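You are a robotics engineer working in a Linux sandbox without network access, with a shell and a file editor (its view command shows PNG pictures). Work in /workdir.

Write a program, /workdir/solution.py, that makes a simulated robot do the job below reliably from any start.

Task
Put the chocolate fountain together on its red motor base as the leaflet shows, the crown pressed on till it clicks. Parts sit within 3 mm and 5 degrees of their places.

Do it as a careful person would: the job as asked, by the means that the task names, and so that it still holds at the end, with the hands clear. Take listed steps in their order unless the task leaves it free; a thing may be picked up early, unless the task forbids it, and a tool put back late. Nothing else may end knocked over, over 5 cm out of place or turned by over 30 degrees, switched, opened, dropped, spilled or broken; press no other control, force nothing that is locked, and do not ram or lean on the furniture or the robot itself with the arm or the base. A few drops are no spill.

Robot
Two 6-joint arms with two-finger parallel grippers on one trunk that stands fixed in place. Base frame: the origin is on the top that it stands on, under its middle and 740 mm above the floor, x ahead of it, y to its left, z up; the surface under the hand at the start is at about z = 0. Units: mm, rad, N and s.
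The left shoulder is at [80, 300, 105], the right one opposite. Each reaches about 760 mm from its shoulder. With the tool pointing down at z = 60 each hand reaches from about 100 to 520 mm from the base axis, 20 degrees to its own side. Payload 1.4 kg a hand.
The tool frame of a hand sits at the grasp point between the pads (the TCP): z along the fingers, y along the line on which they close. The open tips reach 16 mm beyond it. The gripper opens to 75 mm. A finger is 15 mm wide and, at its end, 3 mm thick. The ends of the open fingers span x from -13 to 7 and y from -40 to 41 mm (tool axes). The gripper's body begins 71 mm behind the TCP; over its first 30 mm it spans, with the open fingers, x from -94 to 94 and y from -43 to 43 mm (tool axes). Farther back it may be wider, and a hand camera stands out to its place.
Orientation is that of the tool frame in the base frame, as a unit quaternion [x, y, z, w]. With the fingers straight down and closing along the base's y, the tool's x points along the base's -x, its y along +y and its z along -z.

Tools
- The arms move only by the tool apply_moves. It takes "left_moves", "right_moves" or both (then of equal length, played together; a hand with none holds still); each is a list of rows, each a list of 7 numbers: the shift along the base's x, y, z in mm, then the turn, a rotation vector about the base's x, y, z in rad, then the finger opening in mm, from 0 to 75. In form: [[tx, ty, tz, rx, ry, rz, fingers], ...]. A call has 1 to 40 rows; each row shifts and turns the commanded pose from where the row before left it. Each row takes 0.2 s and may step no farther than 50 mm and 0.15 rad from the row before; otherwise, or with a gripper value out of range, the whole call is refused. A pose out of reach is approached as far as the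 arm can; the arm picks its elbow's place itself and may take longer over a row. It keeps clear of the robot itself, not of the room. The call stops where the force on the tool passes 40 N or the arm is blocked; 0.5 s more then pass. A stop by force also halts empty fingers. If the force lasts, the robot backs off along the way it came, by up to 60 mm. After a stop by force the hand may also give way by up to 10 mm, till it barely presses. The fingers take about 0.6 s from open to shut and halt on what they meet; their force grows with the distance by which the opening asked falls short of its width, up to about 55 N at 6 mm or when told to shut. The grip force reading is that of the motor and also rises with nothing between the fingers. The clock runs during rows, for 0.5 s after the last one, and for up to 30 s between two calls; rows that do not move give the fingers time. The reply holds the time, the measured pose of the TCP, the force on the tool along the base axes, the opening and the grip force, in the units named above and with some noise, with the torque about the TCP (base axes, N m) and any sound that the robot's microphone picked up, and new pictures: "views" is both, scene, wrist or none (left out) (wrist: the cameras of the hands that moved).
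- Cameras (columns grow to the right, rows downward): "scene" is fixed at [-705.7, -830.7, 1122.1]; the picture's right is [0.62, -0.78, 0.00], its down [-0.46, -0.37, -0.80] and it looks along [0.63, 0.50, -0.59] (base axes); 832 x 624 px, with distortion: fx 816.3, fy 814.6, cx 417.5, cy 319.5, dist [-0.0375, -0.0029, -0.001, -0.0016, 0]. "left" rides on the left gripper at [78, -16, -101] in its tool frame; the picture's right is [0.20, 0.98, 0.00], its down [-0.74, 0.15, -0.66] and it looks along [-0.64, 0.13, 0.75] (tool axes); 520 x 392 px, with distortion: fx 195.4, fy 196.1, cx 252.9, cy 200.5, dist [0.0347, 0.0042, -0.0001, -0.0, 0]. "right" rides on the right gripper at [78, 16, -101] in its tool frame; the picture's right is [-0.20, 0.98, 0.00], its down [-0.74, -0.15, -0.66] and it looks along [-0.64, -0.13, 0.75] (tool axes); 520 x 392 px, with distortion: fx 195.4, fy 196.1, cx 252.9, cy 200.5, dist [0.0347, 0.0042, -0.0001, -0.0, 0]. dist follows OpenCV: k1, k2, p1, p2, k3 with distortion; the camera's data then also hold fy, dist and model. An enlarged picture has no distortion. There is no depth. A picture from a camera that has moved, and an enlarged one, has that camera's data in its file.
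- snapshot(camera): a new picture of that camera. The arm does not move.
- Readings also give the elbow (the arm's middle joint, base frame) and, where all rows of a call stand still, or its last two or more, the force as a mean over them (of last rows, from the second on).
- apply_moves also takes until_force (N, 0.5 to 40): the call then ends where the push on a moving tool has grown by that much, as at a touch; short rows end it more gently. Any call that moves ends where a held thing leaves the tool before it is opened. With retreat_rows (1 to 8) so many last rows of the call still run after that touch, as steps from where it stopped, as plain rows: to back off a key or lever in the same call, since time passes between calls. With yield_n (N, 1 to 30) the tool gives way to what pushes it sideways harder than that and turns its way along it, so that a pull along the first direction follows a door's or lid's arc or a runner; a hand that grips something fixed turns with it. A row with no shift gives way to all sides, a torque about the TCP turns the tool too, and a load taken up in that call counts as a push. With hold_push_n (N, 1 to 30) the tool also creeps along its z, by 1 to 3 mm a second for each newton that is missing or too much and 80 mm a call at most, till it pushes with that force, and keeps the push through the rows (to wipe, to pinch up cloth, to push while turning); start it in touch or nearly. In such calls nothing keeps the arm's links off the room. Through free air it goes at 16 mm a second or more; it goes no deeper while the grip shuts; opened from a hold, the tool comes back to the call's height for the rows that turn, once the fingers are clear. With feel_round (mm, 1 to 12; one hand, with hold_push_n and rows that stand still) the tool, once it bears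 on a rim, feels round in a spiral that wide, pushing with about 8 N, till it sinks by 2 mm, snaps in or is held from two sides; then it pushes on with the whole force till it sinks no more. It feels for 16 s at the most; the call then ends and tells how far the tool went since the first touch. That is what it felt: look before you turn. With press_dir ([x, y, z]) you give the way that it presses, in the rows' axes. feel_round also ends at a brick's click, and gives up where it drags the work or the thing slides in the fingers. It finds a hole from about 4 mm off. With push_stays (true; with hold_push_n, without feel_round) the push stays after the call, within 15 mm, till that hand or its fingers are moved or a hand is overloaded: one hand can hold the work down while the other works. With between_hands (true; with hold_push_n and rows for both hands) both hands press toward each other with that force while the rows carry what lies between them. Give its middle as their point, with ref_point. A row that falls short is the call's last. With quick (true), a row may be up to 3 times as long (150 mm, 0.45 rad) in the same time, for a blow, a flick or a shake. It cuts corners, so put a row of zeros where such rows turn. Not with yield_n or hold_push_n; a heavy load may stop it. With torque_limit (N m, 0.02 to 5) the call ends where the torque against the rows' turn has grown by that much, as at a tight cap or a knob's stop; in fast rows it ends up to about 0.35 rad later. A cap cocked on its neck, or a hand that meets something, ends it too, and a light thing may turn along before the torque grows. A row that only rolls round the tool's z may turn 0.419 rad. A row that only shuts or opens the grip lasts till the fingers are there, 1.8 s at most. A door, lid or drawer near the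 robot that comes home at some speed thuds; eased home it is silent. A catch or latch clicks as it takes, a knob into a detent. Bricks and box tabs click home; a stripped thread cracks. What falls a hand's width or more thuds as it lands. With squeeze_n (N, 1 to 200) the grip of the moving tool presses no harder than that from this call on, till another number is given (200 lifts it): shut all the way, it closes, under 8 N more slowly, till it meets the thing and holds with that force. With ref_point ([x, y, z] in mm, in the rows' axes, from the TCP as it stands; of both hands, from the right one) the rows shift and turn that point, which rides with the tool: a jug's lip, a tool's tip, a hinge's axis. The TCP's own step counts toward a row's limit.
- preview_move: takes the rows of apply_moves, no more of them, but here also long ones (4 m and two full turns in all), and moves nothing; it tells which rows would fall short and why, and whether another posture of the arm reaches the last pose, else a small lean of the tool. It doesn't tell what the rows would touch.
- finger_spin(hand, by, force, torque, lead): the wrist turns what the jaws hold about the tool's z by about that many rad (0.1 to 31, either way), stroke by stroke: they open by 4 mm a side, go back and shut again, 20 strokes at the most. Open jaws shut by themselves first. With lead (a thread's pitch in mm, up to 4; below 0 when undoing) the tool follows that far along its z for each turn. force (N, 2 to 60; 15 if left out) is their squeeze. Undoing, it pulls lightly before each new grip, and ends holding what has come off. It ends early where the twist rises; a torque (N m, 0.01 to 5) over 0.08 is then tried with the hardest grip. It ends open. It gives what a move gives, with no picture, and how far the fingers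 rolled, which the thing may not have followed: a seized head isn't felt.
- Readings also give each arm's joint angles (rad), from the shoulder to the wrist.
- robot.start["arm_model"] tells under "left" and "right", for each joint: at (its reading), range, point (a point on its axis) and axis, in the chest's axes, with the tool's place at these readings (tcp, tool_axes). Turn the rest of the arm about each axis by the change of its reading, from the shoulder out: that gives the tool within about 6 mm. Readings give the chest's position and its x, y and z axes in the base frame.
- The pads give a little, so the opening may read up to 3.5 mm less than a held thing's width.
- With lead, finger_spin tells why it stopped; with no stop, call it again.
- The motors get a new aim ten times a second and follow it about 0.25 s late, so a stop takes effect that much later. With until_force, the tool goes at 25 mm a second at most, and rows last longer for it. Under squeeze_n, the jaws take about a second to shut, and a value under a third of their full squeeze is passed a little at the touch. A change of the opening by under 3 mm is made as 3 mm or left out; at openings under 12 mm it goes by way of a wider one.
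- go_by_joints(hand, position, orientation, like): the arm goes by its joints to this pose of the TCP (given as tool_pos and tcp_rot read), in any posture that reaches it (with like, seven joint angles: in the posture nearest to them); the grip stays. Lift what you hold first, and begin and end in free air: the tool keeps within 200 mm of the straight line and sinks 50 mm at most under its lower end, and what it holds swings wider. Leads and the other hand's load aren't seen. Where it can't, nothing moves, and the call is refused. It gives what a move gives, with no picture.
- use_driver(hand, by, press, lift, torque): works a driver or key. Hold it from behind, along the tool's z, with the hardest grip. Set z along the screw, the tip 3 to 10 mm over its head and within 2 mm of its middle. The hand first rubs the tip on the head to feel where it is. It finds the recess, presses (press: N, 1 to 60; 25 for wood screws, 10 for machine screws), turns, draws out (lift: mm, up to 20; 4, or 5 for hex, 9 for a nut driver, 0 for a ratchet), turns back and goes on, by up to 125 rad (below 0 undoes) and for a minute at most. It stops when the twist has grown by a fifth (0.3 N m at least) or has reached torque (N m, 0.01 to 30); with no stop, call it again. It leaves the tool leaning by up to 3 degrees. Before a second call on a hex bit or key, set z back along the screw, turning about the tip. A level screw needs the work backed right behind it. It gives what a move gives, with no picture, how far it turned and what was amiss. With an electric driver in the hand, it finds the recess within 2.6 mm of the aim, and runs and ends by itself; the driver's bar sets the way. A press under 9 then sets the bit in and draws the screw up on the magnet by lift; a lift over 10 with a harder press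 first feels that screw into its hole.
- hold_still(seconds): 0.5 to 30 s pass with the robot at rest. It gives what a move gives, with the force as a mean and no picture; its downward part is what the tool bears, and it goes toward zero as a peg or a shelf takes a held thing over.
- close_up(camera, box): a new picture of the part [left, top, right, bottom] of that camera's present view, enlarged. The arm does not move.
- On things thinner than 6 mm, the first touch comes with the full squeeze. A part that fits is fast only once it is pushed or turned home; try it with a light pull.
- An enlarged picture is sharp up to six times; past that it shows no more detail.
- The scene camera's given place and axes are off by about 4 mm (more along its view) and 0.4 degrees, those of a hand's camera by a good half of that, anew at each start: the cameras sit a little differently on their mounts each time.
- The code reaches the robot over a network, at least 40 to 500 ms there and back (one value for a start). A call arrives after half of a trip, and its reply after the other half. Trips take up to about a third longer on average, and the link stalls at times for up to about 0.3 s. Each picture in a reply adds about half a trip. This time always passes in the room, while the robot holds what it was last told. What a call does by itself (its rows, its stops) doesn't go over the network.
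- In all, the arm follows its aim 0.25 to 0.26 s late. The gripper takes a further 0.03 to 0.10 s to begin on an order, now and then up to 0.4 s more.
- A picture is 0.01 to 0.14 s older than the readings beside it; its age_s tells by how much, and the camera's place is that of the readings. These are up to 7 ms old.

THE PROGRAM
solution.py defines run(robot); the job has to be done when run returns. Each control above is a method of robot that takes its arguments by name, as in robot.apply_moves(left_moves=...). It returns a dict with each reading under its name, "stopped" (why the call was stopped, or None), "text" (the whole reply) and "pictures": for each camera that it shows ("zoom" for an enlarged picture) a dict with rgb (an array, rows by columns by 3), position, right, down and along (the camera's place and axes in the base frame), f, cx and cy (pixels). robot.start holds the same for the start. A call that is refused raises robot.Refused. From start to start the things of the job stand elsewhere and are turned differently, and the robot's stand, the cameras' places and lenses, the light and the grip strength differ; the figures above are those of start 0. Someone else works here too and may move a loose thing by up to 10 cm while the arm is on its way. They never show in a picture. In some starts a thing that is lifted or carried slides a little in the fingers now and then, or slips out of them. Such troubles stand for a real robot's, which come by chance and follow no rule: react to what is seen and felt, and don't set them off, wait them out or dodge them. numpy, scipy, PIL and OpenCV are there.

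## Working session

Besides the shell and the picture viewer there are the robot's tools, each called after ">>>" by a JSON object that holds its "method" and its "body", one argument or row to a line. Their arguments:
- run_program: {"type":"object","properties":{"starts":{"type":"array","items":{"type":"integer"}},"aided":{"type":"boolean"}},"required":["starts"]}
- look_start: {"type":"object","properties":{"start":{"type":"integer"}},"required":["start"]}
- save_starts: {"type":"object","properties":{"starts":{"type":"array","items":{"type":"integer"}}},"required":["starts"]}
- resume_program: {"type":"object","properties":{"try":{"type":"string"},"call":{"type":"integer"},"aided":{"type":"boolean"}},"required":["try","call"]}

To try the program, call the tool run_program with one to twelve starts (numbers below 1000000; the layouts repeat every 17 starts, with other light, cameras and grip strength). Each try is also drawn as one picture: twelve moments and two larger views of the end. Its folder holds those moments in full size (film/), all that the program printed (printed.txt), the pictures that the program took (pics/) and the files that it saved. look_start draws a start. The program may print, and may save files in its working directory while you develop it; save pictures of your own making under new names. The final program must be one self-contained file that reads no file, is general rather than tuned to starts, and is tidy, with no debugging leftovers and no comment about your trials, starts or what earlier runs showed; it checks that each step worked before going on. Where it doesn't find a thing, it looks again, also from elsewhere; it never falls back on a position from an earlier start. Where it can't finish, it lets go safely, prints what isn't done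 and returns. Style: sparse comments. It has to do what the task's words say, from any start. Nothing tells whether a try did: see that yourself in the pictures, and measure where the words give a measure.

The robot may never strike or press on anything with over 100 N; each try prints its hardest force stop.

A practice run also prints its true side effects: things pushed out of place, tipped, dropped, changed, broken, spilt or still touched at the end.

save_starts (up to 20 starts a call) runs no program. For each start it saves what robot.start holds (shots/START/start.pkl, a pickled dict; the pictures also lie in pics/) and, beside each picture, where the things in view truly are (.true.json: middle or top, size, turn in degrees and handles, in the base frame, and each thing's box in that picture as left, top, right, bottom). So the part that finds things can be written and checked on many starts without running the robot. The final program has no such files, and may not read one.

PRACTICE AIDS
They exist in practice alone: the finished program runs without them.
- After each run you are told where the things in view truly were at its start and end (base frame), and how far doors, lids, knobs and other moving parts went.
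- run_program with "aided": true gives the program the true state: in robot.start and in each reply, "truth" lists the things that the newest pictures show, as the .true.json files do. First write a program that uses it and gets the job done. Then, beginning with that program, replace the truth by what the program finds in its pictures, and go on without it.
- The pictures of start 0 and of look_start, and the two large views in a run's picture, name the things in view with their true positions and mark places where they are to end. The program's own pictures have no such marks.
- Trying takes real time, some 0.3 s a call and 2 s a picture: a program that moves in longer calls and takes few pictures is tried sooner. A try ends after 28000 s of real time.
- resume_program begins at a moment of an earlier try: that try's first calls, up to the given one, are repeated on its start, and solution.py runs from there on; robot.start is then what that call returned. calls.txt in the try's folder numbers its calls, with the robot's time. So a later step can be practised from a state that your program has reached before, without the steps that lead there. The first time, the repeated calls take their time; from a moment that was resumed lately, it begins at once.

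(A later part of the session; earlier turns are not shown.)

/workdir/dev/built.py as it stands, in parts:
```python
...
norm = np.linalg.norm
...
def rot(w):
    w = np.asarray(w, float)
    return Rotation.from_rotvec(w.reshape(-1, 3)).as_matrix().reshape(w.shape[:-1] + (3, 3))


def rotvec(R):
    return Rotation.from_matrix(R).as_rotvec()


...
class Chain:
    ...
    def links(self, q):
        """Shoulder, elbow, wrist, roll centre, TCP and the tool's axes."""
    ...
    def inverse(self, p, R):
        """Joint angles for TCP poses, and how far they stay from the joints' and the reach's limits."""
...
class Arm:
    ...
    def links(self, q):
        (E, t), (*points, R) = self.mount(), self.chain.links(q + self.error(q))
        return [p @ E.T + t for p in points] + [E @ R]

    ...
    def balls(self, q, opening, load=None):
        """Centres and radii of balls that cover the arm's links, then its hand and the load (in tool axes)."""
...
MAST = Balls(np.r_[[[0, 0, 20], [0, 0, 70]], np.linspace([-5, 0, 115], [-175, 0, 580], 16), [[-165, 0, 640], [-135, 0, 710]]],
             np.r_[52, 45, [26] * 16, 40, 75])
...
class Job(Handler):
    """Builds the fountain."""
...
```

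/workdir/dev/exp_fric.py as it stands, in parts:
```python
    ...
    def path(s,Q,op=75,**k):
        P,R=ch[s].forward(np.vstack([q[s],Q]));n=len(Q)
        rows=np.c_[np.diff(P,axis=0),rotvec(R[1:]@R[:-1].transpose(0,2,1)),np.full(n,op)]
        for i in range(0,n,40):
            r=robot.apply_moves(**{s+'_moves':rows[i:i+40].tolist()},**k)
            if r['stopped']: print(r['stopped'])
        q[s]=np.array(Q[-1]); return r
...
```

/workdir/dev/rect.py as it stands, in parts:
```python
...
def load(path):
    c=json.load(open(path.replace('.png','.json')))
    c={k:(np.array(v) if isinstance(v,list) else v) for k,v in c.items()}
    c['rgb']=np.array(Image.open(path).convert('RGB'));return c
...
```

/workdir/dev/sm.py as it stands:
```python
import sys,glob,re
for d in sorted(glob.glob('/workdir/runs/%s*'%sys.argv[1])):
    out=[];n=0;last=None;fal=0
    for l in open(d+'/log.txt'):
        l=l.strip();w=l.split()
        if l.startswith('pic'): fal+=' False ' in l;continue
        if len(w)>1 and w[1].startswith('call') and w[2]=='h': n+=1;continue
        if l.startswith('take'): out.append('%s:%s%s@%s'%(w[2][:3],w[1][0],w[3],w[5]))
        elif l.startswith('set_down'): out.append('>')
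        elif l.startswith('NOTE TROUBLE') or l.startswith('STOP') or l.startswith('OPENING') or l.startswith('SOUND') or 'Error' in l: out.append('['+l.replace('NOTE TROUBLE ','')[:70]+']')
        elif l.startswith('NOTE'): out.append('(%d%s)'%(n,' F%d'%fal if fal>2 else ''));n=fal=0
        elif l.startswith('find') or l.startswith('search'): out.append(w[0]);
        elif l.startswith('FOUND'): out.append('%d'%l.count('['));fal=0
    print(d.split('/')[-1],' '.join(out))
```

```bash
cd /workdir && awk '/install crown/,0' runs/051_start83/log.txt | grep -v "pic.*True" | cut -c1-130 | head -90
```

```text
install crown call 485 t1640
take left crown 42 call 486 t1643
put_on left call 503 t1680
      pic314 call508 scene crown None 0.00 n0 s0 [0. 0. 0.]
      pic317 call511 scene crown None 0.00 n0 s0 [0. 0. 0.]
      pic320 call515 scene crown None 0.00 n0 s0 [0. 0. 0.]
  crown call515 h 190.1 err [ 1.6 -1.4] lean 0.7 -> 169.4 F [ 1.1 -0.5  1.2] lag [  6.2 -16.6  17.9 -17.8  -3.   -2.1] grip 38.7 [
      pic323 call519 scene tower None 0.00 n0 s0 [0. 0. 0.]
      pic323 call519 scene crown None 0.00 n0 s0 [0. 0. 0.]
  crown call519 h 172.9 err [0.9 0.2] lean 0.9 -> 169.4 F [ 0.9 -0.6  0.9] lag [  3.2 -13.6  11.3 -11.9  -2.6  -4.4] grip 38.7 [24
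  crown call520 h 170.0 err [5.1 0.9] lean 2.0 -> -169.4 F [-1.   0.9  1.9] lag [-1.5 -9.9 23.  -1.6  0.  -4.1] grip 38.7 [239.0, 
      pic326 call524 scene tower None 0.00 n0 s0 [0. 0. 0.]
      pic326 call524 scene crown None 0.00 n0 s0 [0. 0. 0.]
  crown call524 h 170.4 err [2.6 1.1] lean 0.5 -> 169.4 F [-0.9  0.5 -1.2] lag [ 3.7  1.3 -4.3 14.1 -6.6 -7.1] grip 38.7 [239.0, 2
      pic329 call528 scene crown None 0.00 n0 s0 [0. 0. 0.]
  crown call528 h 171.5 err [-2.5  1.5] lean 0.4 -> 169.4 F [-0.1  0.1 -1.3] lag [  0.9 -19.7   1.2   0.2  -3.3  -4.8] grip 38.7 [
      pic332 call532 scene tower None 0.00 n0 s0 [0. 0. 0.]
      pic332 call532 scene crown None 0.00 n0 s0 [0. 0. 0.]
  crown call532 h 172.5 err [0.2 1.2] lean 0.4 -> 169.4 F [ 0.6  0.  -0.1] lag [  0.3  -8.3  17.9 -17.1  -5.4  -6.2] grip 38.7 [24
  crown call533 h 163.3 err [-1.2  1.8] lean 0.5 -> -169.4 F [ 1.2 -0.4  0.9] lag [  0.3 -10.7  11.5 -18.3  -3.1  -2.8] grip 38.7 
      pic335 call536 scene tower None 0.00 n0 s0 [0. 0. 0.]
      pic335 call536 scene crown None 0.00 n0 s0 [0. 0. 0.]
      pic338 call539 scene tower None 0.00 n0 s0 [0. 0. 0.]
      pic338 call539 scene crown None 0.00 n0 s0 [0. 0. 0.]
  crown call539 h 163.2 err [-0.9  1.5] lean 0.5 -> 154.0 F [ 1.2 -0.4  0.9] lag [ -0.2 -10.3   9.7 -15.4  -3.3  -3.9] grip 38.7 [
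      pic341 call543 scene tower None 0.00 n0 s0 [0. 0. 0.]
      pic341 call543 scene crown None 0.00 n0 s0 [0. 0. 0.]
  crown call543 h 156.5 err [0.3 1.4] lean 0.4 -> 154.0 F [-0.5 -1.3  0.6] lag [ -0.9  -8.9  15.5 -17.1  -6.6  -6. ] grip 38.7 [22
      pic343 call546 left crown False 0.48 n238 s0 [-0.1 -0.  -0. ] | 0.48 n268 s3 [-3.8  1.   0.7]
      pic344 call547 scene tower None 0.00 n0 s0 [0. 0. 0.]
      pic344 call547 scene crown None 0.00 n0 s0 [0. 0. 0.]
  crown call547 h 156.0 err [-0.8  1. ] lean 0.3 -> 154.0 F [-0.4 -0.6 -0.3] lag [-3.5 -8.3 -1.   1.5 -3.3 -3.4] grip 38.7 [224.0,
      pic346 call550 left tower None 0.00 n0 s0 [0. 0. 0.]
      pic347 call551 scene tower None 0.00 n0 s0 [0. 0. 0.]
      pic347 call551 scene crown None 0.00 n0 s0 [0. 0. 0.]
  crown call551 h 155.1 err [-0.5  1.1] lean 0.5 -> 154.0 F [-1.1  0.1 -0.5] lag [-5.7  0.2  0.6 -1.3 -2.  -4. ] grip 38.7 [223.0,
      pic350 call555 scene tower None 0.00 n0 s0 [0. 0. 0.]
      pic350 call555 scene crown None 0.00 n0 s0 [0. 0. 0.]
  crown call555 h 159.2 err [-0.4  0.9] lean 0.8 -> 154.0 F [ 0.2 -0.8  0.9] lag [ -4.8 -15.6   9.3 -16.9  -4.4  -4.6] grip 38.7 [
      pic352 call558 left tower None 0.00 n0 s0 [0. 0. 0.]
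      pic352 call558 left crown False 0.49 n238 s0 [-0.2  0.   0.2] | 0.52 n256 s1 [-1.9  0.9  0.7]
      pic353 call559 scene tower None 0.00 n0 s0 [0. 0. 0.]
      pic353 call559 scene crown None 0.00 n0 s0 [0. 0. 0.]
  crown call559 h 154.8 err [0.1 0.9] lean 0.5 -> 154.0 F [-0.2  0.8 -0.6] lag [-4.8 -0.  10.  -1.9 -3.8 -4.8] grip 38.7 [224.0, 2
      pic356 call563 scene tower None 0.00 n0 s0 [0. 0. 0.]
      pic356 call563 scene crown None 0.00 n0 s0 [0. 0. 0.]
  crown call563 h 158.7 err [0.5 0.8] lean 0.9 -> 154.0 F [ 0.3 -0.8  0.8] lag [ -7.2 -15.7  14.6 -11.3  -2.6  -4.5] grip 38.7 [22
      pic358 call566 left crown False 0.50 n251 s0 [-0.2  0.1  0. ] | 0.51 n264 s2 [-2.9  1.   0.7]
      pic359 call567 scene tower None 0.00 n0 s0 [0. 0. 0.]
      pic359 call567 scene crown None 0.00 n0 s0 [0. 0. 0.]
  crown call567 h 156.7 err [-0.   0.8] lean 0.4 -> 154.0 F [0.2 0.4 0.1] lag [-6.2  4.2 -0.7  2.3 -4.  -4.3] grip 38.7 [225.0, 24
      pic362 call571 scene tower None 0.00 n0 s0 [0. 0. 0.]
      pic362 call571 scene crown None 0.00 n0 s0 [0. 0. 0.]
  crown call571 h 156.7 err [-0.1  0.8] lean 0.4 -> 154.0 F [ 0.2 -0.7 -0.4] lag [-7.2 -7.8  9.2  1.7 -3.5 -4.4] grip 38.7 [225.0,
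      pic364 call574 left crown False 0.50 n252 s1 [-0.3  0.1 -0.1] | 0.50 n262 s0 [-0.8  0.3  0.1]
      pic365 call575 scene tower None 0.00 n0 s0 [0. 0. 0.]
      pic365 call575 scene crown None 0.00 n0 s0 [0. 0. 0.]
  crown call575 h 156.7 err [-0.1  0.9] lean 0.4 -> 154.0 F [ 0.1 -0.7  0.2] lag [-7.8 -8.1  9.2  1.8 -3.3 -4.7] grip 38.7 [225.0,
      pic367 call578 left crown False 0.49 n252 s1 [-0.3  0.1 -0.1] | 0.49 n256 s0 [-1.   0.4  0. ]
      pic368 call579 scene tower None 0.00 n0 s0 [0. 0. 0.]
      pic368 call579 scene crown None 0.00 n0 s0 [0. 0. 0.]
  crown call579 h 156.7 err [-0.   0.9] lean 0.3 -> 154.0 F [-0.1  0.5  0. ] lag [-8.5 -8.7  9.5  0.9 -3.  -4.9] grip 38.7 [225.0,
      pic370 call582 left crown False 0.50 n250 s1 [-0.3 -0.  -0.1] | 0.50 n253 s0 [-0.5  0.1 -0.1]
      pic371 call583 scene tower None 0.00 n0 s0 [0. 0. 0.]
      pic371 call583 scene crown None 0.00 n0 s0 [0. 0. 0.]
  crown call583 h 156.8 err [0.  0.7] lean 0.3 -> 154.0 F [0.4 1.3 0.6] lag [ -7.9 -10.4  12.1 -10.5  -3.2  -5.2] grip 38.7 [225.0
      pic373 call586 left crown False 0.48 n244 s0 [-0.2 -0.1  0. ] | 0.46 n257 s0 [-1.3  0.4  0.3]
      pic374 call587 scene tower None 0.00 n0 s0 [0. 0. 0.]
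      pic374 call587 scene crown None 0.00 n0 s0 [0. 0. 0.]
  crown call587 h 156.5 err [-0.  -2.8] lean 0.3 -> 154.0 F [ 0.5 -0.3  1.2] lag [  1.9 -10.8  12.2 -10.5  -4.2  -5.8] grip 38.7 [
      pic377 call591 scene tower None 0.00 n0 s0 [0. 0. 0.]
      pic377 call591 scene crown None 0.00 n0 s0 [0. 0. 0.]
  crown call591 h 155.9 err [-0.8 -0.5] lean 0.3 -> 154.0 F [0.  0.3 0.1] lag [ 1.  -8.5  8.4 -1.2 -0.4 -3.7] grip 38.7 [224.0, 24
  crown call592 h 154.3 err [ 0.5 -0.6] lean 1.7 -> -154.0 F [-0.3  0.4  3.4] lag [  1.9  -7.3  24.2 -10.8  -4.2  -5.9] grip 38.7 
      pic378 call594 right tower None 0.00 n0 s0 [0. 0. 0.]
      pic379 call595 left tower None 0.00 n0 s0 [0. 0. 0.]
      pic380 call596 scene tower None 0.00 n0 s0 [0. 0. 0.]
      pic380 call596 scene crown None 0.00 n0 s0 [0. 0. 0.]
  crown call596 h 153.7 err [ 0.7 -0.3] lean 0.3 -> 154.0 F [-0.6  0.1 -2. ] lag [-0.5 -2.1 -5.7  6.1 -0.9 -2.9] grip 38.7 [222.0,
      pic383 call600 scene tower None 0.00 n0 s0 [0. 0. 0.]
      pic383 call600 scene crown None 0.00 n0 s0 [0. 0. 0.]
  crown call600 h 157.9 err [-2.2 -0.5] lean 0.4 -> 154.0 F [ 0.9 -0.5  0. ] lag [  0.6 -17.5  -2.1   1.8  -1.   -3.5] grip 38.7 [
      pic384 call602 right crown False 0.33 n155 s3 [ 0.9 -0.1  0.3] | 0.53 n163 s2 [ 1.1 -0.4 -2.7] | 0.59 n163 s0 [ 1.4 -0.1 -2.
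      pic386 call604 scene tower None 0.00 n0 s0 [0. 0. 0.]
      pic386 call604 scene crown None 0.00 n0 s0 [0. 0. 0.]
  crown call604 h 155.8 err [0.5 0.2] lean 0.3 -> 154.0 F [-1.2 -0.2 -1.3] lag [  3.4  -1.8   5.4 -15.4  -3.9  -4.4] grip 38.7 [22
      pic388 call607 left tower None 0.00 n0 s0 [0. 0. 0.]
      pic389 call608 scene tower None 0.00 n0 s0 [0. 0. 0.]
      pic389 call608 scene crown None 0.00 n0 s0 [0. 0. 0.]
  crown call608 h 155.5 err [-2.   1.3] lean 0.5 -> 154.0 F [-0.7 -0.4 -1.3] lag [ -2.8 -22.    7.1  -4.6  -1.4  -3. ] grip 38.7 [
```

```bash
cd /workdir && cat dev/inject.py; grep -h "left the tool" runs/04[5-9]*/log.txt runs/05*/log.txt | cut -c1-60 | sort | uniq -c | head -30
```

```text
import built as B, numpy as np, devlog
R=np.random.default_rng();done=set();_follow=B.Arm.follow;_travel=B.Job.travel;S={'t':False}
def travel(self,arm,goal):
    S['t']=True
    try: return _travel(self,arm,goal)
    finally: S['t']=False
def follow(self,path,free=True):
    l=self.load
    if S['t'] and l and l.name not in done and l.name in devlog.CFG.get('drop',B.STEPS):
        done.add(l.name);k=int(R.integers(1,devlog.CFG.get('rows',15)));_follow(self,path[:k],False)
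        devlog.log('   STOP inject',l.name,l.body.foot.round())
        self.load=None;self.fingers(min(75,self.opening+12));self.fingers(0,squeeze_n=30);self.load=l;self.pinch=self.opening
        r=self.robot.snapshot(camera='scene');t=[t for t in r.get('truth') or [] if devlog.NAMES.get(t['name'])==l.name]
        devlog.log('   STOP landed',*[(x['centre'],x['tilt']) for x in t])
        raise B.Trouble('dropped')
    return _follow(self,path,free)
B.Arm.follow=follow;B.Job.travel=travel
      1    STOP 104 stopped in row 8 (left hand): the held thing lef
      1    STOP 191 stopped in row 18 (left hand): the held thing le
      1    STOP 250 stopped in row 5 (left hand): the held thing lef
      1    STOP 276 stopped in row 11 (left hand): the held thing le
      1    STOP 280 stopped in row 26 (left hand): the held thing le
      1    STOP 32 stopped in row 4 (left hand): the held thing left
      1    STOP 323 stopped in row 11 (left hand): the held thing le
      1    STOP 339 stopped in row 24 (left hand): the held thing le
      1    STOP 354 stopped in row 5 (left hand): the held thing lef
      1    STOP 379 stopped in row 12 (left hand): the held thing le
      1    STOP 454 stopped in row 18 (right hand): the held thing l
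      1    STOP 492 stopped in row 5 (left hand): the held thing lef
```

```bash
cd /workdir && cat > dev/cfg.json <<'EOF'
{"wrap":["install","take","put_on","set_down","recover","search","find"],"attempts":7,"exec":"import inject","rows":24}
EOF
```

```text
(no output)
```

>>> {"method": "run_program", "body": {
  "starts": [85,86,87,88,90,91,92,93],
  "aided": true
}}

```text
start 85: the program ran to its end; ended at 1280 s after 802 calls; force stops 0; side effects: none; picture: runs/052_start85/film.png
truly, at the start (base frame, mm): fountain motor base middle [421.0, 123.0, 51.0], turned 3.0 degrees; fountain basin middle [263.0, 355.0, 19.0], turned 56.0 degrees; fountain tower middle [249.0, 188.0, 77.0], turned 126.0 degrees; large fountain tier middle [222.0, -20.0, 17.0], turned 34.0 degrees; medium fountain tier middle [294.0, -258.0, 17.0], turned 140.0 degrees; small fountain tier middle [371.0, -41.0, 17.0], turned 116.0 degrees; fountain auger middle [477.0, 298.0, 11.0], turned 7.0 degrees; fountain crown middle [577.0, -210.0, 10.0], turned 4.0 degrees; black filter foam middle [425.0, -385.0, 45.0], turned -90.0 degrees; filter grid middle [285.0, -366.0, 50.0], turned -90.0 degrees; filter grid middle [285.0, -411.0, 50.0], turned -90.0 degrees; drip stand middle [285.0, -415.0, 13.0], turned -90.0 degrees; blue filter foam middle [425.0, -475.0, 45.0], turned -90.0 degrees; filter impeller middle [285.0, -459.0, 27.0], turned -90.0 degrees; chocolate fountain leaflet middle [624.0, 145.0, 133.0], turned -91.0 degrees; carbon cartridge middle [425.0, -560.0, 45.0], turned -90.0 degrees
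truly, at the end (base frame, mm): fountain motor base middle [421.0, 123.0, 51.0], turned 3.0 degrees; fountain basin middle [420.0, 123.0, 85.0], turned 10.0 degrees; fountain tower middle [421.0, 123.0, 146.0], turned 143.0 degrees; large fountain tier middle [420.0, 124.0, 130.0], turned 69.0 degrees; medium fountain tier middle [421.0, 124.0, 162.0], turned 128.0 degrees; small fountain tier middle [421.0, 124.0, 192.0], turned 24.0 degrees; fountain auger middle [420.0, 123.0, 168.0], turned 25.0 degrees; fountain crown middle [421.0, 123.0, 224.0], turned 33.0 degrees; filter grid middle [285.0, -411.0, 50.0], turned -90.0 degrees; filter grid middle [285.0, -366.0, 50.0], turned -90.0 degrees; filter impeller middle [285.0, -459.0, 27.0], turned -90.0 degrees; drip stand middle [285.0, -415.0, 13.0], turned -90.0 degrees; blue filter foam middle [425.0, -475.0, 45.0], turned -90.0 degrees; black filter foam middle [425.0, -385.0, 45.0], turned -90.0 degrees; carbon cartridge middle [425.0, -560.0, 45.0], turned -90.0 degrees; filter case middle [285.0, -640.0, 60.0], turned -90.0 degrees
DONE

start 86: the program ran to its end; ended at 1552 s after 495 calls; force stops 0; side effects: cf large was dropped, not set down; cf tower was dropped, not set down; picture: runs/052_start86/film.png
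truly, at the start (base frame, mm): fountain motor base middle [306.0, 423.0, 51.0], turned -97.0 degrees; fountain basin middle [188.0, 643.0, 19.0], turned 29.0 degrees; fountain tower middle [466.0, 373.0, 77.0], turned 22.0 degrees; large fountain tier middle [359.0, 217.0, 17.0], turned -101.0 degrees; medium fountain tier middle [90.0, 121.0, 17.0], turned -155.0 degrees; small fountain tier middle [338.0, 84.0, 17.0], turned 72.0 degrees; fountain auger middle [387.0, 683.0, 11.0], turned -36.0 degrees; fountain crown middle [464.0, 252.0, 10.0], turned 89.0 degrees; carbon cartridge middle [425.0, -260.0, 45.0], turned -90.0 degrees; blue filter foam middle [425.0, -175.0, 45.0], turned -90.0 degrees; filter case middle [285.0, -340.0, 60.0], turned -90.0 degrees; filter lid middle [425.0, -455.0, 28.0], turned -90.0 degrees; filter impeller middle [285.0, -159.0, 27.0], turned -90.0 degrees; black filter foam middle [425.0, -85.0, 45.0], turned -90.0 degrees; filter grid middle [285.0, -111.0, 50.0], turned -90.0 degrees; aquarium filter leaflet middle [631.0, -340.0, 133.0], turned -90.0 degrees
truly, at the end (base frame, mm): fountain motor base middle [306.0, 423.0, 51.0], turned -97.0 degrees; fountain basin middle [307.0, 423.0, 85.0], turned -13.0 degrees; fountain tower middle [307.0, 423.0, 146.0], turned 66.0 degrees; large fountain tier middle [236.0, 330.0, 60.0], turned -57.0 degrees; medium fountain tier middle [90.0, 121.0, 17.0], turned -155.0 degrees; small fountain tier middle [338.0, 84.0, 17.0], turned 72.0 degrees; fountain auger middle [387.0, 683.0, 11.0], turned -36.0 degrees; fountain crown middle [464.0, 248.0, 10.0], turned 88.0 degrees; filter lid middle [425.0, -455.0, 28.0], turned -90.0 degrees; carbon cartridge middle [425.0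, -260.0, 45.0], turned -90.0 degrees; filter impeller middle [285.0, -159.0, 27.0], turned -90.0 degrees; blue filter foam middle [425.0, -175.0, 45.0], turned -90.0 degrees; filter grid middle [285.0, -111.0, 50.0], turned -90.0 degrees; aquarium filter leaflet middle [631.0, -340.0, 133.0], turned -90.0 degrees
FAILED Trouble('the large is nowhere to be seen')

start 87: the program ran to its end; ended at 1115 s after 331 calls; force stops 0; side effects: none; picture: runs/052_start87/film.png
truly, at the start (base frame, mm): fountain motor base middle [387.0, 240.0, 51.0], turned -108.0 degrees; fountain basin middle [218.0, 485.0, 19.0], turned 122.0 degrees; fountain tower middle [334.0, 63.0, 77.0], turned 170.0 degrees; large fountain tier middle [198.0, 61.0, 17.0], turned 104.0 degrees; medium fountain tier middle [218.0, -104.0, 17.0], turned -7.0 degrees; small fountain tier middle [440.0, 49.0, 17.0], turned 155.0 degrees; fountain auger middle [454.0, 460.0, 11.0], turned 15.0 degrees; fountain crown middle [332.0, -148.0, 10.0], turned 56.0 degrees; black filter foam middle [425.0, -285.0, 45.0], turned -90.0 degrees; blue filter foam middle [425.0, -375.0, 45.0], turned -90.0 degrees; filter grid middle [285.0, -311.0, 50.0], turned -90.0 degrees; filter grid middle [285.0, -266.0, 50.0], turned -90.0 degrees; filter impeller middle [285.0, -359.0, 27.0], turned -90.0 degrees; drip stand middle [285.0, -315.0, 13.0], turned -90.0 degrees; carbon cartridge middle [425.0, -460.0, 45.0], turned -90.0 degrees; chocolate fountain leaflet middle [628.0, 273.0, 133.0], turned -87.0 degrees
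truly, at the end (base frame, mm): fountain motor base middle [387.0, 240.0, 51.0], turned -108.0 degrees; fountain basin middle [360.0, 356.0, 49.0], turned 73.0 degrees; fountain tower middle [334.0, 63.0, 77.0], turned 170.0 degrees; large fountain tier middle [198.0, 61.0, 17.0], turned 104.0 degrees; medium fountain tier middle [218.0, -104.0, 17.0], turned -7.0 degrees; small fountain tier middle [440.0, 49.0, 17.0], turned 155.0 degrees; fountain auger middle [454.0, 460.0, 11.0], turned 15.0 degrees; fountain crown middle [332.0, -148.0, 10.0], turned 56.0 degrees; filter case middle [285.0, -540.0, 60.0], turned -90.0 degrees; filter impeller middle [285.0, -359.0, 27.0], turned -90.0 degrees; filter grid middle [285.0, -311.0, 50.0], turned -90.0 degrees; carbon cartridge middle [425.0, -460.0, 45.0], turned -90.0 degrees; filter grid middle [285.0, -266.0, 50.0], turned -90.0 degrees; blue filter foam middle [425.0, -375.0, 45.0], turned -90.0 degrees; drip stand middle [285.0, -315.0, 13.0], turned -90.0 degrees; black filter foam middle [425.0, -285.0, 45.0], turned -90.0 degrees
FAILED Trouble('the basin is nowhere to be seen')

start 88: the program ran to its end; ended at 1574 s after 841 calls; force stops 0; side effects: none; picture: runs/052_start88/film.png
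truly, at the start (base frame, mm): fountain motor base middle [211.0, 12.0, 51.0], turned 1.0 degrees; fountain basin middle [227.0, 270.0, 19.0], turned -90.0 degrees; fountain tower middle [413.0, -91.0, 77.0], turned -48.0 degrees; large fountain tier middle [159.0, -162.0, 17.0], turned -151.0 degrees; medium fountain tier middle [291.0, -350.0, 17.0], turned 37.0 degrees; small fountain tier middle [507.0, -297.0, 17.0], turned -107.0 degrees; fountain auger middle [441.0, 290.0, 11.0], turned -11.0 degrees; fountain crown middle [408.0, -361.0, 10.0], turned -14.0 degrees; black filter foam middle [425.0, -485.0, 45.0], turned -90.0 degrees; filter grid middle [285.0, -466.0, 50.0], turned -90.0 degrees; drip stand middle [285.0, -515.0, 13.0], turned -90.0 degrees; blue filter foam middle [425.0, -575.0, 45.0], turned -90.0 degrees; chocolate fountain leaflet middle [622.0, 50.0, 133.0], turned -86.0 degrees
truly, at the end (base frame, mm): fountain motor base middle [211.0, 12.0, 51.0], turned 1.0 degrees; fountain basin middle [212.0, 12.0, 85.0], turned -136.0 degrees; fountain tower middle [212.0, 12.0, 146.0], turned 5.0 degrees; large fountain tier middle [212.0, 12.0, 130.0], turned 166.0 degrees; medium fountain tier middle [212.0, 13.0, 162.0], turned 139.0 degrees; small fountain tier middle [213.0, 12.0, 192.0], turned -41.0 degrees; fountain auger middle [211.0, 12.0, 168.0], turned -43.0 degrees; fountain crown middle [212.0, 12.0, 224.0], turned 30.0 degrees; filter grid middle [285.0, -466.0, 50.0], turned -90.0 degrees; filter grid middle [285.0, -511.0, 50.0], turned -90.0 degrees; filter impeller middle [285.0, -559.0, 27.0], turned -90.0 degrees; drip stand middle [285.0, -515.0, 13.0], turned -90.0 degrees; black filter foam middle [425.0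, -485.0, 45.0], turned -90.0 degrees; blue filter foam middle [425.0, -575.0, 45.0], turned -90.0 degrees; carbon cartridge middle [425.0, -660.0, 45.0], turned -90.0 degrees; filter case middle [285.0, -740.0, 60.0], turned -90.0 degrees
DONE

start 90: the program ran to its end; ended at 1636 s after 582 calls; force stops 0; side effects: none; picture: runs/052_start90/film.png
truly, at the start (base frame, mm): fountain motor base middle [297.0, 206.0, 51.0], turned -19.0 degrees; fountain basin middle [306.0, 479.0, 19.0], turned -27.0 degrees; fountain tower middle [422.0, 65.0, 77.0], turned 73.0 degrees; large fountain tier middle [234.0, 14.0, 17.0], turned 58.0 degrees; medium fountain tier middle [200.0, -166.0, 17.0], turned 164.0 degrees; small fountain tier middle [487.0, -64.0, 17.0], turned -21.0 degrees; fountain auger middle [464.0, 394.0, 11.0], turned -11.0 degrees; fountain crown middle [477.0, 146.0, 10.0], turned 0.0 degrees; black filter foam middle [425.0, -285.0, 45.0], turned -90.0 degrees; blue filter foam middle [425.0, -375.0, 45.0], turned -90.0 degrees; filter grid middle [285.0, -311.0, 50.0], turned -90.0 degrees; filter grid middle [285.0, -266.0, 50.0], turned -90.0 degrees; filter impeller middle [285.0, -359.0, 27.0], turned -90.0 degrees; drip stand middle [285.0, -315.0, 13.0], turned -90.0 degrees; carbon cartridge middle [425.0, -460.0, 45.0], turned -90.0 degrees; chocolate fountain leaflet middle [633.0, 261.0, 133.0], turned -90.0 degrees
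truly, at the end (base frame, mm): fountain motor base middle [297.0, 206.0, 51.0], turned -19.0 degrees; fountain basin middle [296.0, 207.0, 85.0], turned -98.0 degrees; fountain tower middle [296.0, 207.0, 146.0], turned 93.0 degrees; large fountain tier middle [323.0, 24.0, 17.0], turned -84.0 degrees; medium fountain tier middle [200.0, -166.0, 17.0], turned 164.0 degrees; fountain auger middle [464.0, 394.0, 11.0], turned -11.0 degrees; fountain crown middle [477.0, 146.0, 10.0], turned 0.0 degrees; filter case middle [285.0, -540.0, 60.0], turned -90.0 degrees; filter impeller middle [285.0, -359.0, 27.0], turned -90.0 degrees; filter grid middle [285.0, -311.0, 50.0], turned -90.0 degrees; carbon cartridge middle [425.0, -460.0, 45.0], turned -90.0 degrees; filter grid middle [285.0, -266.0, 50.0], turned -90.0 degrees; blue filter foam middle [425.0, -375.0, 45.0], turned -90.0 degrees; drip stand middle [285.0, -315.0, 13.0], turned -90.0 degrees; black filter foam middle [425.0, -285.0, 45.0], turned -90.0 degrees; filter lid middle [425.0, -655.0, 28.0], turned -90.0 degrees
FAILED Trouble('the large is nowhere to be seen')

start 91: the program ran to its end; ended at 3515 s after 397 calls; force stops 0; side effects: none; picture: runs/052_start91/film.png
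truly, at the start (base frame, mm): fountain motor base middle [320.0, 220.0, 51.0], turned -90.0 degrees; fountain basin middle [296.0, 444.0, 19.0], turned 92.0 degrees; fountain tower middle [456.0, 123.0, 77.0], turned -121.0 degrees; large fountain tier middle [106.0, 137.0, 17.0], turned 159.0 degrees; medium fountain tier middle [213.0, -97.0, 17.0], turned -169.0 degrees; small fountain tier middle [453.0, -23.0, 17.0], turned -135.0 degrees; fountain auger middle [489.0, 395.0, 11.0], turned 3.0 degrees; fountain crown middle [287.0, 15.0, 10.0], turned -1.0 degrees; black filter foam middle [425.0, -285.0, 45.0], turned -90.0 degrees; blue filter foam middle [425.0, -375.0, 45.0], turned -90.0 degrees; filter grid middle [285.0, -311.0, 50.0], turned -90.0 degrees; filter grid middle [285.0, -266.0, 50.0], turned -90.0 degrees; filter impeller middle [285.0, -359.0, 27.0], turned -90.0 degrees; drip stand middle [285.0, -315.0, 13.0], turned -90.0 degrees; carbon cartridge middle [425.0, -460.0, 45.0], turned -90.0 degrees; chocolate fountain leaflet middle [633.0, 257.0, 133.0], turned -88.0 degrees
truly, at the end (base frame, mm): fountain motor base middle [320.0, 220.0, 51.0], turned -90.0 degrees; fountain basin middle [321.0, 219.0, 85.0], turned 41.0 degrees; fountain tower middle [285.0, 286.0, 125.0], turned -143.0 degrees; large fountain tier middle [106.0, 137.0, 17.0], turned 159.0 degrees; medium fountain tier middle [213.0, -97.0, 17.0], turned -169.0 degrees; small fountain tier middle [453.0, -23.0, 17.0], turned -135.0 degrees; fountain auger middle [489.0, 395.0, 11.0], turned 3.0 degrees; fountain crown middle [287.0, 15.0, 10.0], turned -1.0 degrees; filter case middle [285.0, -540.0, 60.0], turned -90.0 degrees; filter impeller middle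 [285.0, -359.0, 27.0], turned -90.0 degrees; filter grid middle [285.0, -311.0, 50.0], turned -90.0 degrees; carbon cartridge middle [425.0, -460.0, 45.0], turned -90.0 degrees; filter grid middle [285.0, -266.0, 50.0], turned -90.0 degrees; blue filter foam middle [425.0, -375.0, 45.0], turned -90.0 degrees; drip stand middle [285.0, -315.0, 13.0], turned -90.0 degrees; black filter foam middle [425.0, -285.0, 45.0], turned -90.0 degrees
FAILED Trouble('the tower is nowhere to be seen')

start 92: the program ran to its end; ended at 1696 s after 559 calls; force stops 0; side effects: none; picture: runs/052_start92/film.png
truly, at the start (base frame, mm): fountain motor base middle [320.0, -100.0, 51.0], turned -92.0 degrees; fountain basin middle [220.0, 108.0, 19.0], turned 25.0 degrees; fountain tower middle [302.0, -410.0, 77.0], turned -2.0 degrees; large fountain tier middle [377.0, -266.0, 17.0], turned 7.0 degrees; medium fountain tier middle [216.0, -299.0, 17.0], turned -5.0 degrees; small fountain tier middle [561.0, -336.0, 17.0], turned -58.0 degrees; fountain auger middle [455.0, 131.0, 11.0], turned 1.0 degrees; fountain crown middle [467.0, -135.0, 10.0], turned 13.0 degrees; filter grid middle [285.0, -566.0, 50.0], turned -90.0 degrees; black filter foam middle [425.0, -585.0, 45.0], turned -90.0 degrees; filter grid middle [285.0, -611.0, 50.0], turned -90.0 degrees; chocolate fountain leaflet middle [618.0, -23.0, 133.0], turned -87.0 degrees; drip stand middle [285.0, -615.0, 13.0], turned -90.0 degrees; blue filter foam middle [425.0, -675.0, 45.0], turned -90.0 degrees
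truly, at the end (base frame, mm): fountain motor base middle [320.0, -100.0, 51.0], turned -92.0 degrees; fountain basin middle [320.0, -100.0, 85.0], turned 13.0 degrees; fountain tower middle [320.0, -100.0, 146.0], turned 71.0 degrees; large fountain tier middle [345.0, -296.0, 17.0], turned 41.0 degrees; medium fountain tier middle [216.0, -299.0, 17.0], turned -5.0 degrees; small fountain tier middle [561.0, -336.0, 17.0], turned -58.0 degrees; fountain auger middle [455.0, 131.0, 11.0], turned 1.0 degrees; fountain crown middle [467.0, -135.0, 10.0], turned 13.0 degrees; filter grid middle [285.0, -566.0, 50.0], turned -90.0 degrees; filter grid middle [285.0, -611.0, 50.0], turned -90.0 degrees; drip stand middle [285.0, -615.0, 13.0], turned -90.0 degrees; black filter foam middle [425.0, -585.0, 45.0], turned -90.0 degrees; filter impeller middle [285.0, -659.0, 27.0], turned -90.0 degrees; blue filter foam middle [425.0, -675.0, 45.0], turned -90.0 degrees; carbon cartridge middle [425.0, -760.0, 45.0], turned -90.0 degrees
FAILED Trouble('the large is nowhere to be seen')

start 93: the program ran to its end; ended at 775 s after 220 calls; force stops 0; side effects: none; picture: runs/052_start93/film.png
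truly, at the start (base frame, mm): fountain motor base middle [379.0, 229.0, 51.0], turned -86.0 degrees; fountain basin middle [278.0, 442.0, 19.0], turned -151.0 degrees; fountain tower middle [206.0, 162.0, 77.0], turned 111.0 degrees; large fountain tier middle [181.0, 22.0, 17.0], turned -34.0 degrees; medium fountain tier middle [129.0, -151.0, 17.0], turned 90.0 degrees; small fountain tier middle [359.0, -43.0, 17.0], turned -21.0 degrees; fountain auger middle [448.0, 413.0, 11.0], turned -6.0 degrees; fountain crown middle [390.0, -187.0, 10.0], turned 118.0 degrees; black filter foam middle [425.0, -285.0, 45.0], turned -90.0 degrees; blue filter foam middle [425.0, -375.0, 45.0], turned -90.0 degrees; filter grid middle [285.0, -311.0, 50.0], turned -90.0 degrees; filter grid middle [285.0, -266.0, 50.0], turned -90.0 degrees; filter impeller middle [285.0, -359.0, 27.0], turned -90.0 degrees; drip stand middle [285.0, -315.0, 13.0], turned -90.0 degrees; carbon cartridge middle [425.0, -460.0, 45.0], turned -90.0 degrees; chocolate fountain leaflet middle [632.0, 166.0, 133.0], turned -89.0 degrees
truly, at the end (base frame, mm): fountain motor base middle [379.0, 229.0, 51.0], turned -86.0 degrees; fountain basin middle [378.0, 229.0, 85.0], turned -178.0 degrees; fountain tower middle [101.0, 124.0, 25.0], turned -106.0 degrees; large fountain tier middle [181.0, 21.0, 17.0], turned -34.0 degrees; medium fountain tier middle [129.0, -151.0, 17.0], turned 90.0 degrees; small fountain tier middle [359.0, -43.0, 17.0], turned -21.0 degrees; fountain auger middle [448.0, 413.0, 11.0], turned -6.0 degrees; fountain crown middle [390.0, -187.0, 10.0], turned 118.0 degrees; filter impeller middle [285.0, -359.0, 27.0], turned -90.0 degrees; filter case middle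 [285.0, -540.0, 60.0], turned -90.0 degrees; filter grid middle [285.0, -311.0, 50.0], turned -90.0 degrees; carbon cartridge middle [425.0, -460.0, 45.0], turned -90.0 degrees; filter grid middle [285.0, -266.0, 50.0], turned -90.0 degrees; blue filter foam middle [425.0, -375.0, 45.0], turned -90.0 degrees; drip stand middle [285.0, -315.0, 13.0], turned -90.0 degrees; black filter foam middle [425.0, -285.0, 45.0], turned -90.0 degrees
FAILED Trouble('the left arm was held up (out of reach)')
```

```bash
cd /workdir; for d in runs/052_*; do echo $d; grep -h "inject\|landed" $d/log.txt | sed 's/ *STOP //' | tr '\n' ' '; echo; done; python dev/sm.py 052_start93; cat > dev/ends.py <<'EOF'
import sys,cv2,numpy as np
ims=[cv2.imread('/workdir/runs/%s/film.png'%r)[600:] for r in sys.argv[1:]]
ims=[im[:,53:587] for im in ims]
while len(ims)%3: ims.append(ims[0]*0)
cv2.imwrite('/workdir/pics/a.png',np.vstack([np.hstack(ims[i:i+3]) for i in range(0,len(ims),3)]))
EOF
python dev/ends.py 052_start{86,87,90,91,92,93}
```

```text
runs/052_start85
inject basin [321. 330.  88.] landed ([318.0, 328.0, 19.0], 0) inject tower [253. 188.  60.] landed ([247.0, 173.0, 78.0], 1) inject large [255.  -5. 128.] landed ([257.0, -9.0, 17.0], 0) inject medium [327.  19. 301.] landed ([305.0, 35.0, 17.0], 0) inject small [388. -21. 158.] landed ([376.0, -7.0, 17.0], 0) inject auger [316. 380.  57.] landed ([290.0, 309.0, 11.0], 90) inject crown [ 477. -124.   46.] landed ([478.0, -123.0, 10.0], 0) 
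runs/052_start86
inject basin [302. 419. 123.] landed ([306.0, 422.0, 85.0], 0) inject tower [414. 426. 178.] landed ([453.0, 291.0, 24.0], 90) inject large [235. 313. 301.] landed ([236.0, 330.0, 60.0], 68) 
runs/052_start87
inject basin [369. 313. 137.] landed ([360.0, 356.0, 49.0], 34) 
runs/052_start88
inject basin [246. 144. 174.] landed ([255.0, 167.0, 19.0], 0) inject large [ 156. -159.   51.] landed ([159.0, -167.0, 17.0], 0) inject medium [ 309. -303.   88.] landed ([320.0, -310.0, 17.0], 0) inject small [ 472. -180.  123.] landed ([471.0, -183.0, 17.0], 0) inject auger [454. 362.  68.] landed ([440.0, 287.0, 11.0], 90) inject crown [ 415. -335.   65.] landed ([426.0, -340.0, 10.0], 0) 
runs/052_start90
inject basin [351. 537.  46.] landed ([344.0, 535.0, 19.0], 0) inject tower [381.  76. 100.] landed ([372.0, 77.0, 77.0], 0) inject large [322. 144. 275.] landed ([323.0, 24.0, 17.0], 180) 
runs/052_start91
inject basin [296. 440.  50.] landed ([295.0, 437.0, 19.0], 0) inject tower [318. 222. 134.] landed ([318.0, 224.0, 163.0], 1) 
runs/052_start92
inject basin [236.  93.  52.] landed ([227.0, 95.0, 19.0], 0) inject tower [ 308. -408.   49.] landed ([296.0, -403.0, 78.0], 2) inject large [ 347. -241.  271.] landed ([345.0, -296.0, 17.0], 180) 
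runs/052_start93
inject basin [346. 329. 142.] landed ([327.0, 384.0, 19.0], 0) inject tower [228. 153.  93.] landed ([101.0, 124.0, 25.0], 90)   File "/workdir/dev/inject.py", line 16, in follow 
052_start93 find 8 bas:l30@22 [STOP inject basin [346. 329. 142.]] [STOP landed ([327.0, 384.0, 19.0], 0)] [dropped call 40] search (0) find bas:l30@55 (7) tow:l42@110 [STOP inject tower [228. 153.  93.]] [SOUND 131 thud] [STOP landed ([101.0, 124.0, 25.0], 90)] [dropped call 133] search (1) find tow:l58@159 [STOP 165 SHORT row 4 (row 4: the arm would meet the robot's body; shor] [the left arm was held up (out of reach) call 165] tow:l58@170 [STOP 176 SHORT row 4 (row 4: the arm would meet the robot's body; shor] [the left arm was held up (out of reach) call 176] tow:l58@181 [STOP 187 SHORT row 4 (row 4: the arm would meet the robot's body; shor] [the left arm was held up (out of reach) call 187] tow:l50@192 [STOP 198 SHORT row 3 (row 3: the arm would meet the robot's body; shor] [the left arm was held up (out of reach) call 198] tow:l50@203 [STOP 209 SHORT row 3 (row 3: the arm would meet the robot's body; shor] [the left arm was held up (out of reach) call 209] tow:l58@214 [STOP 220 SHORT row 4 (row 4: the arm would meet the robot's body; shor] [the left arm was held up (out of reach) call 220]
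```

View /workdir/pics/a.png

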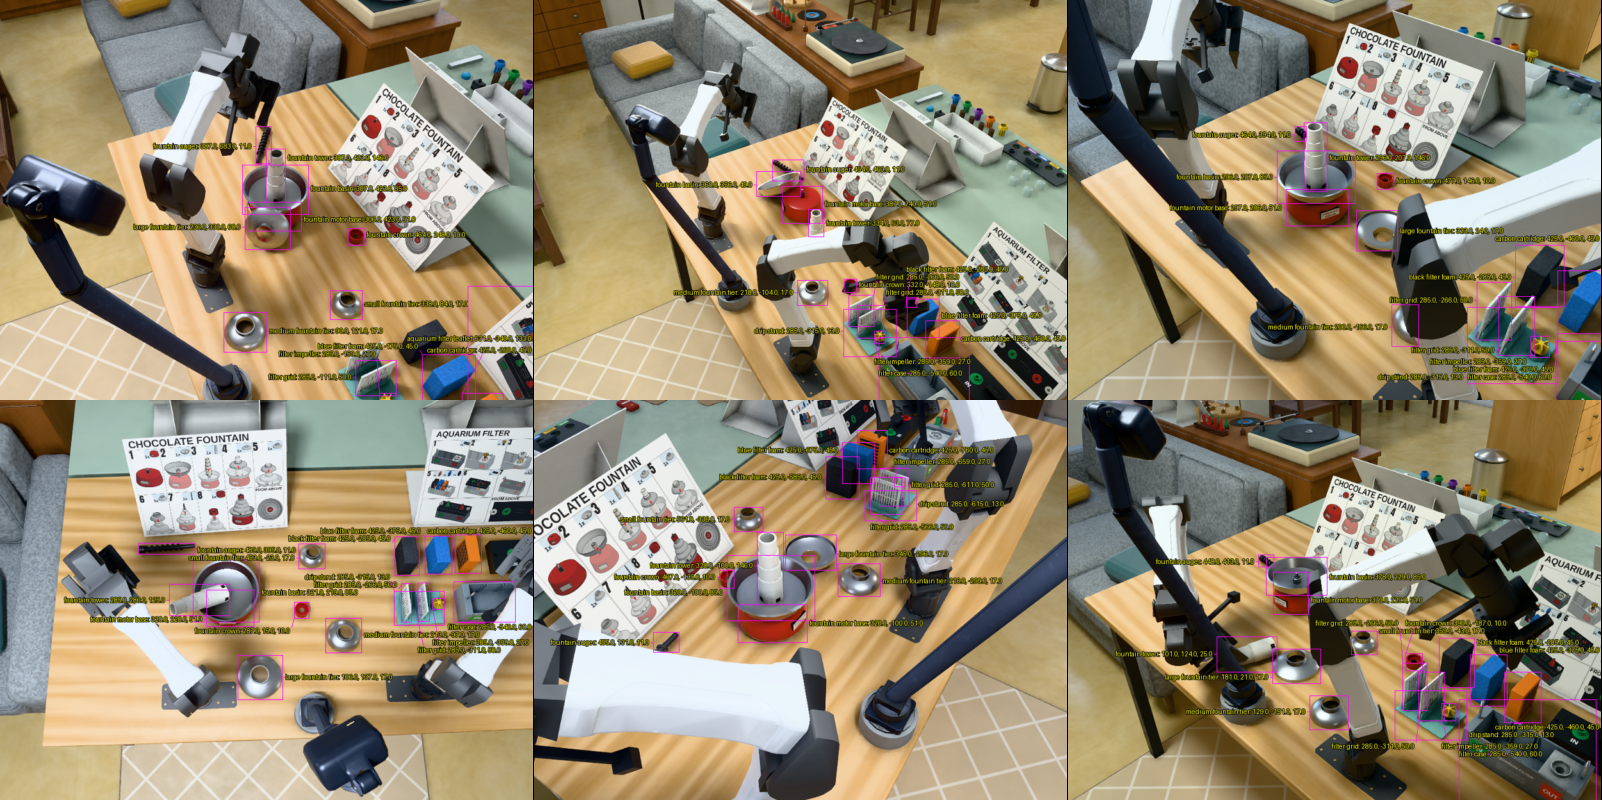

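```bash
cd /workdir && python - <<'EOF'
import glob,re
for f in sorted(glob.glob('runs/*/log.txt')):
    last='';ph=''
    for l in open(f):
        if l.startswith('take'): last=l.strip()
        if l.startswith(('put_on','set_down')): ph=l.strip()
        if 'left the tool' in l: print(f[5:17],'|',last,'|',ph,'|',l.strip()[:32])
EOF
```

```text
014_start3/l | take left basin 0.35 call 10 t16 | put_on left basin call 22 t31 | STOP 23 stopped in row 9 (left h
017_start3/l | take right medium 0.73 call 268 t426 | put_on left large call 163 t247 | STOP 278 stopped in row 3 (right
036_start10/ | take left small 48 call 317 t655 | put_on left call 248 t506 | STOP 335 stopped in row 6 (left 
036_start3/l | take right tower 42 call 86 t188 | put_on left call 34 t87 | STOP 97 stopped in row 5 (right 
038_start11/ | take left medium 42 call 212 t500 | put_on left call 231 t525 | STOP 232 stopped in row 13 (left
038_start11/ | take left crown 42 call 488 t1077 | put_on left call 500 t1098 | STOP 501 stopped in row 18 (left
038_start13/ | take left large 20 call 150 t369 | set_down left large call 163 t390 | STOP 164 stopped in row 12 (left
038_start14/ | take left small 42 call 272 t602 | put_on left call 286 t622 | STOP 287 stopped in row 14 (left
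038_start6/l | take right large 35 call 151 t381 | set_down right large call 167 t408 | STOP 168 stopped in row 9 (right
041_start11/ | take right small 35 call 255 t543 | set_down right small call 267 t562 | STOP 268 stopped in row 9 (right
041_start12/ | take left large 48 call 146 t321 | put_on right call 95 t217 | STOP 157 stopped in row 5 (left 
041_start12/ | take left large 48 call 146 t321 | put_on right call 95 t217 | STOP 158 stopped in row 1 (left 
041_start12/ | take left large 48 call 146 t321 | put_on right call 95 t217 | NOTE TROUBLE the left arm was he
041_start12/ | take left large 48 call 175 t383 | put_on right call 95 t217 | STOP 190 stopped in row 5 (left 
041_start12/ | take left crown 42 call 502 t1002 | put_on left call 518 t1024 | STOP 519 stopped in row 6 (left 
046_start40/ | take left basin 30 call 21 t205 |  | STOP 32 stopped in row 4 (left h
046_start44/ | take left tower 42 call 87 t370 | put_on left call 103 t391 | STOP 104 stopped in row 8 (left 
047_start52/ | take left small 42 call 341 t754 | put_on left call 353 t767 | STOP 354 stopped in row 5 (left 
047_start60/ | take left small 42 call 309 t783 | put_on left call 322 t798 | STOP 323 stopped in row 11 (left
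048_start55/ | take left tower 58 call 178 t540 | put_on left call 190 t556 | STOP 191 stopped in row 18 (left
048_start55/ | take left tower 58 call 239 t812 | set_down left tower call 222 t785 | STOP 250 stopped in row 5 (left 
048_start55/ | take left tower 58 call 267 t1042 | put_on left call 279 t1057 | STOP 280 stopped in row 26 (left
048_start55/ | take left tower 58 call 326 t1334 | put_on left call 338 t1350 | STOP 339 stopped in row 24 (left
048_start55/ | take left tower 110 call 366 t1791 | set_down left tower call 378 t1809 | STOP 379 stopped in row 12 (left
048_start55/ | take left large 48 call 481 t2179 | put_on left call 439 t2077 | STOP 492 stopped in row 5 (left 
051_start80/ | take left small 42 call 261 t948 | put_on left call 275 t973 | STOP 276 stopped in row 11 (left
051_start84/ | take right crown 42 call 441 t1239 | put_on right call 453 t1258 | STOP 454 stopped in row 18 (righ
052_start88/ | take left basin 20 call 21 t229 |  | STOP 32 stopped in row 4 (left h
052_start88/ | take right tower 42 call 143 t598 | put_on right call 155 t622 | STOP 156 stopped in row 4 (right
052_start88/ | take right crown 42 call 744 t2414 | put_on right call 757 t2457 | STOP 758 stopped in row 15 (righ
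```

```bash
cd /workdir && grep -n "SHORT" runs/052_start93/log.txt | head -2 | cut -c1-400; grep -h "SHORT" runs/*/log.txt | sed 's/.*row [0-9]*: //' | cut -c1-60 | sort | uniq -c; grep -n -A8 "take left tower 58 call 159" runs/052_start93/log.txt | cut -c1-150; ls runs/052_start93/film runs/052_start93/pics | tail -24 | tr '\n' ' '
```

```text
218:   STOP 165 SHORT row 4 (row 4: the arm would meet the robot's body; short by 8.0 mm and 0.0 rad)
224:   STOP 176 SHORT row 4 (row 4: the arm would meet the robot's body; short by 7.0 mm and 0.0 rad)
      1 the arm would meet the robot's body; short by 6.0 mm and 0.0
      2 the arm would meet the robot's body; short by 7.0 mm and 0.0
      3 the arm would meet the robot's body; short by 8.0 mm and 0.0
215:take left tower 58 call 159 t1073
216-      pic71 call162 left tower True 0.79 n452 s4 [2.2 0.5 3.6]
217-      pic72 call164 left tower True 0.81 n430 s2 [1.1 0.6 0.4]
218-   STOP 165 SHORT row 4 (row 4: the arm would meet the robot's body; short by 8.0 mm and 0.0 rad)
219-NOTE TROUBLE the left arm was held up (out of reach) call 165
220-recover  call 165 t1089
221-take left tower 58 call 170 t1109
222-      pic73 call173 left tower True 0.79 n462 s0 [-0.2 -0.1  0.3]
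223-      pic74 call175 left tower True 0.80 n430 s1 [ 0.6  0.5 -0.3]
191_zoom.json 191_zoom.png 193_zoom.json 193_zoom.png 204_zoom.json 204_zoom.png 206_zoom.json 206_zoom.png 216_zoom.json 216_zoom.png 218_zoom.json 218_zoom.png 228_zoom.json 228_zoom.png 230_zoom.json 230_zoom.png 241_zoom.json 241_zoom.png 243_zoom.json 243_zoom.png 253_zoom.json 253_zoom.png 255_zoom.json 255_zoom.png 
```

```bash
cd /workdir && cat > dev/t93.py <<'EOF'
import sys,json,glob,pickle
sys.path.insert(0,'/workdir/dev')
from built import *
np.set_printoptions(precision=2,suppress=True,linewidth=170)
st=pickle.load(open('/workdir/shots/8/start.pkl','rb'))
job=Job(type('R',(),dict(start=st)))
a=job.arms[0]
for f in ('193','255'):
    j=json.load(open('/workdir/runs/052_start93/pics/%s_zoom.json'%f))
    axes=np.array([j[k] for k in ('right','down','along')]);R=rot(rotvec(axes.T@a.camera.axes));p=np.array(j['position'])-R@a.camera.pivot
    q=a.chain.inverse(p+22*R[:,2],R)[0]
    print(p,R[:,2],R[:,0],q,*a.chain.links(q)[:5])
    C,r=a.balls(q,60);d=norm(C[:,None]-MAST.centres,axis=-1)-MAST.radii-r[:,None];print(d.min(),C[d.min(1).argmin()])
EOF
python dev/t93.py; python - <<'EOF'
import cv2,numpy as np,glob
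f=sorted(glob.glob('/workdir/runs/052_start93/film/*'))[-1]
cv2.imwrite('/workdir/pics/a.png',cv2.imread(f))
EOF
```

```text
[ 73.53 131.14  78.11] [ 0.5  -0.17 -0.85] [ 0.81 -0.24  0.53] [-2.18 -0.27  0.96 -0.51  0.53 -1.2 ] [ 48.49 283.64 105.  ] [ 88.87 341.03 359.5 ] [-42.01 155.03 250.42] [-34.5  165.7  177.58] [ 84.53 127.5   59.41]
46.475119471677914 [ 23.52 102.52  77.8 ]
[ 75.11 127.84  79.3 ] [ 0.5  -0.17 -0.85] [ 0.82 -0.22  0.53] [-2.17 -0.27  0.95 -0.52  0.54 -1.2 ] [ 48.76 283.45 105.  ] [ 87.73 340.84 359.72] [-40.19 152.46 251.21] [-33.45 162.39 178.19] [ 86.17 124.03  60.66]
43.09552678158573 [25.6  98.37 79.55]
```

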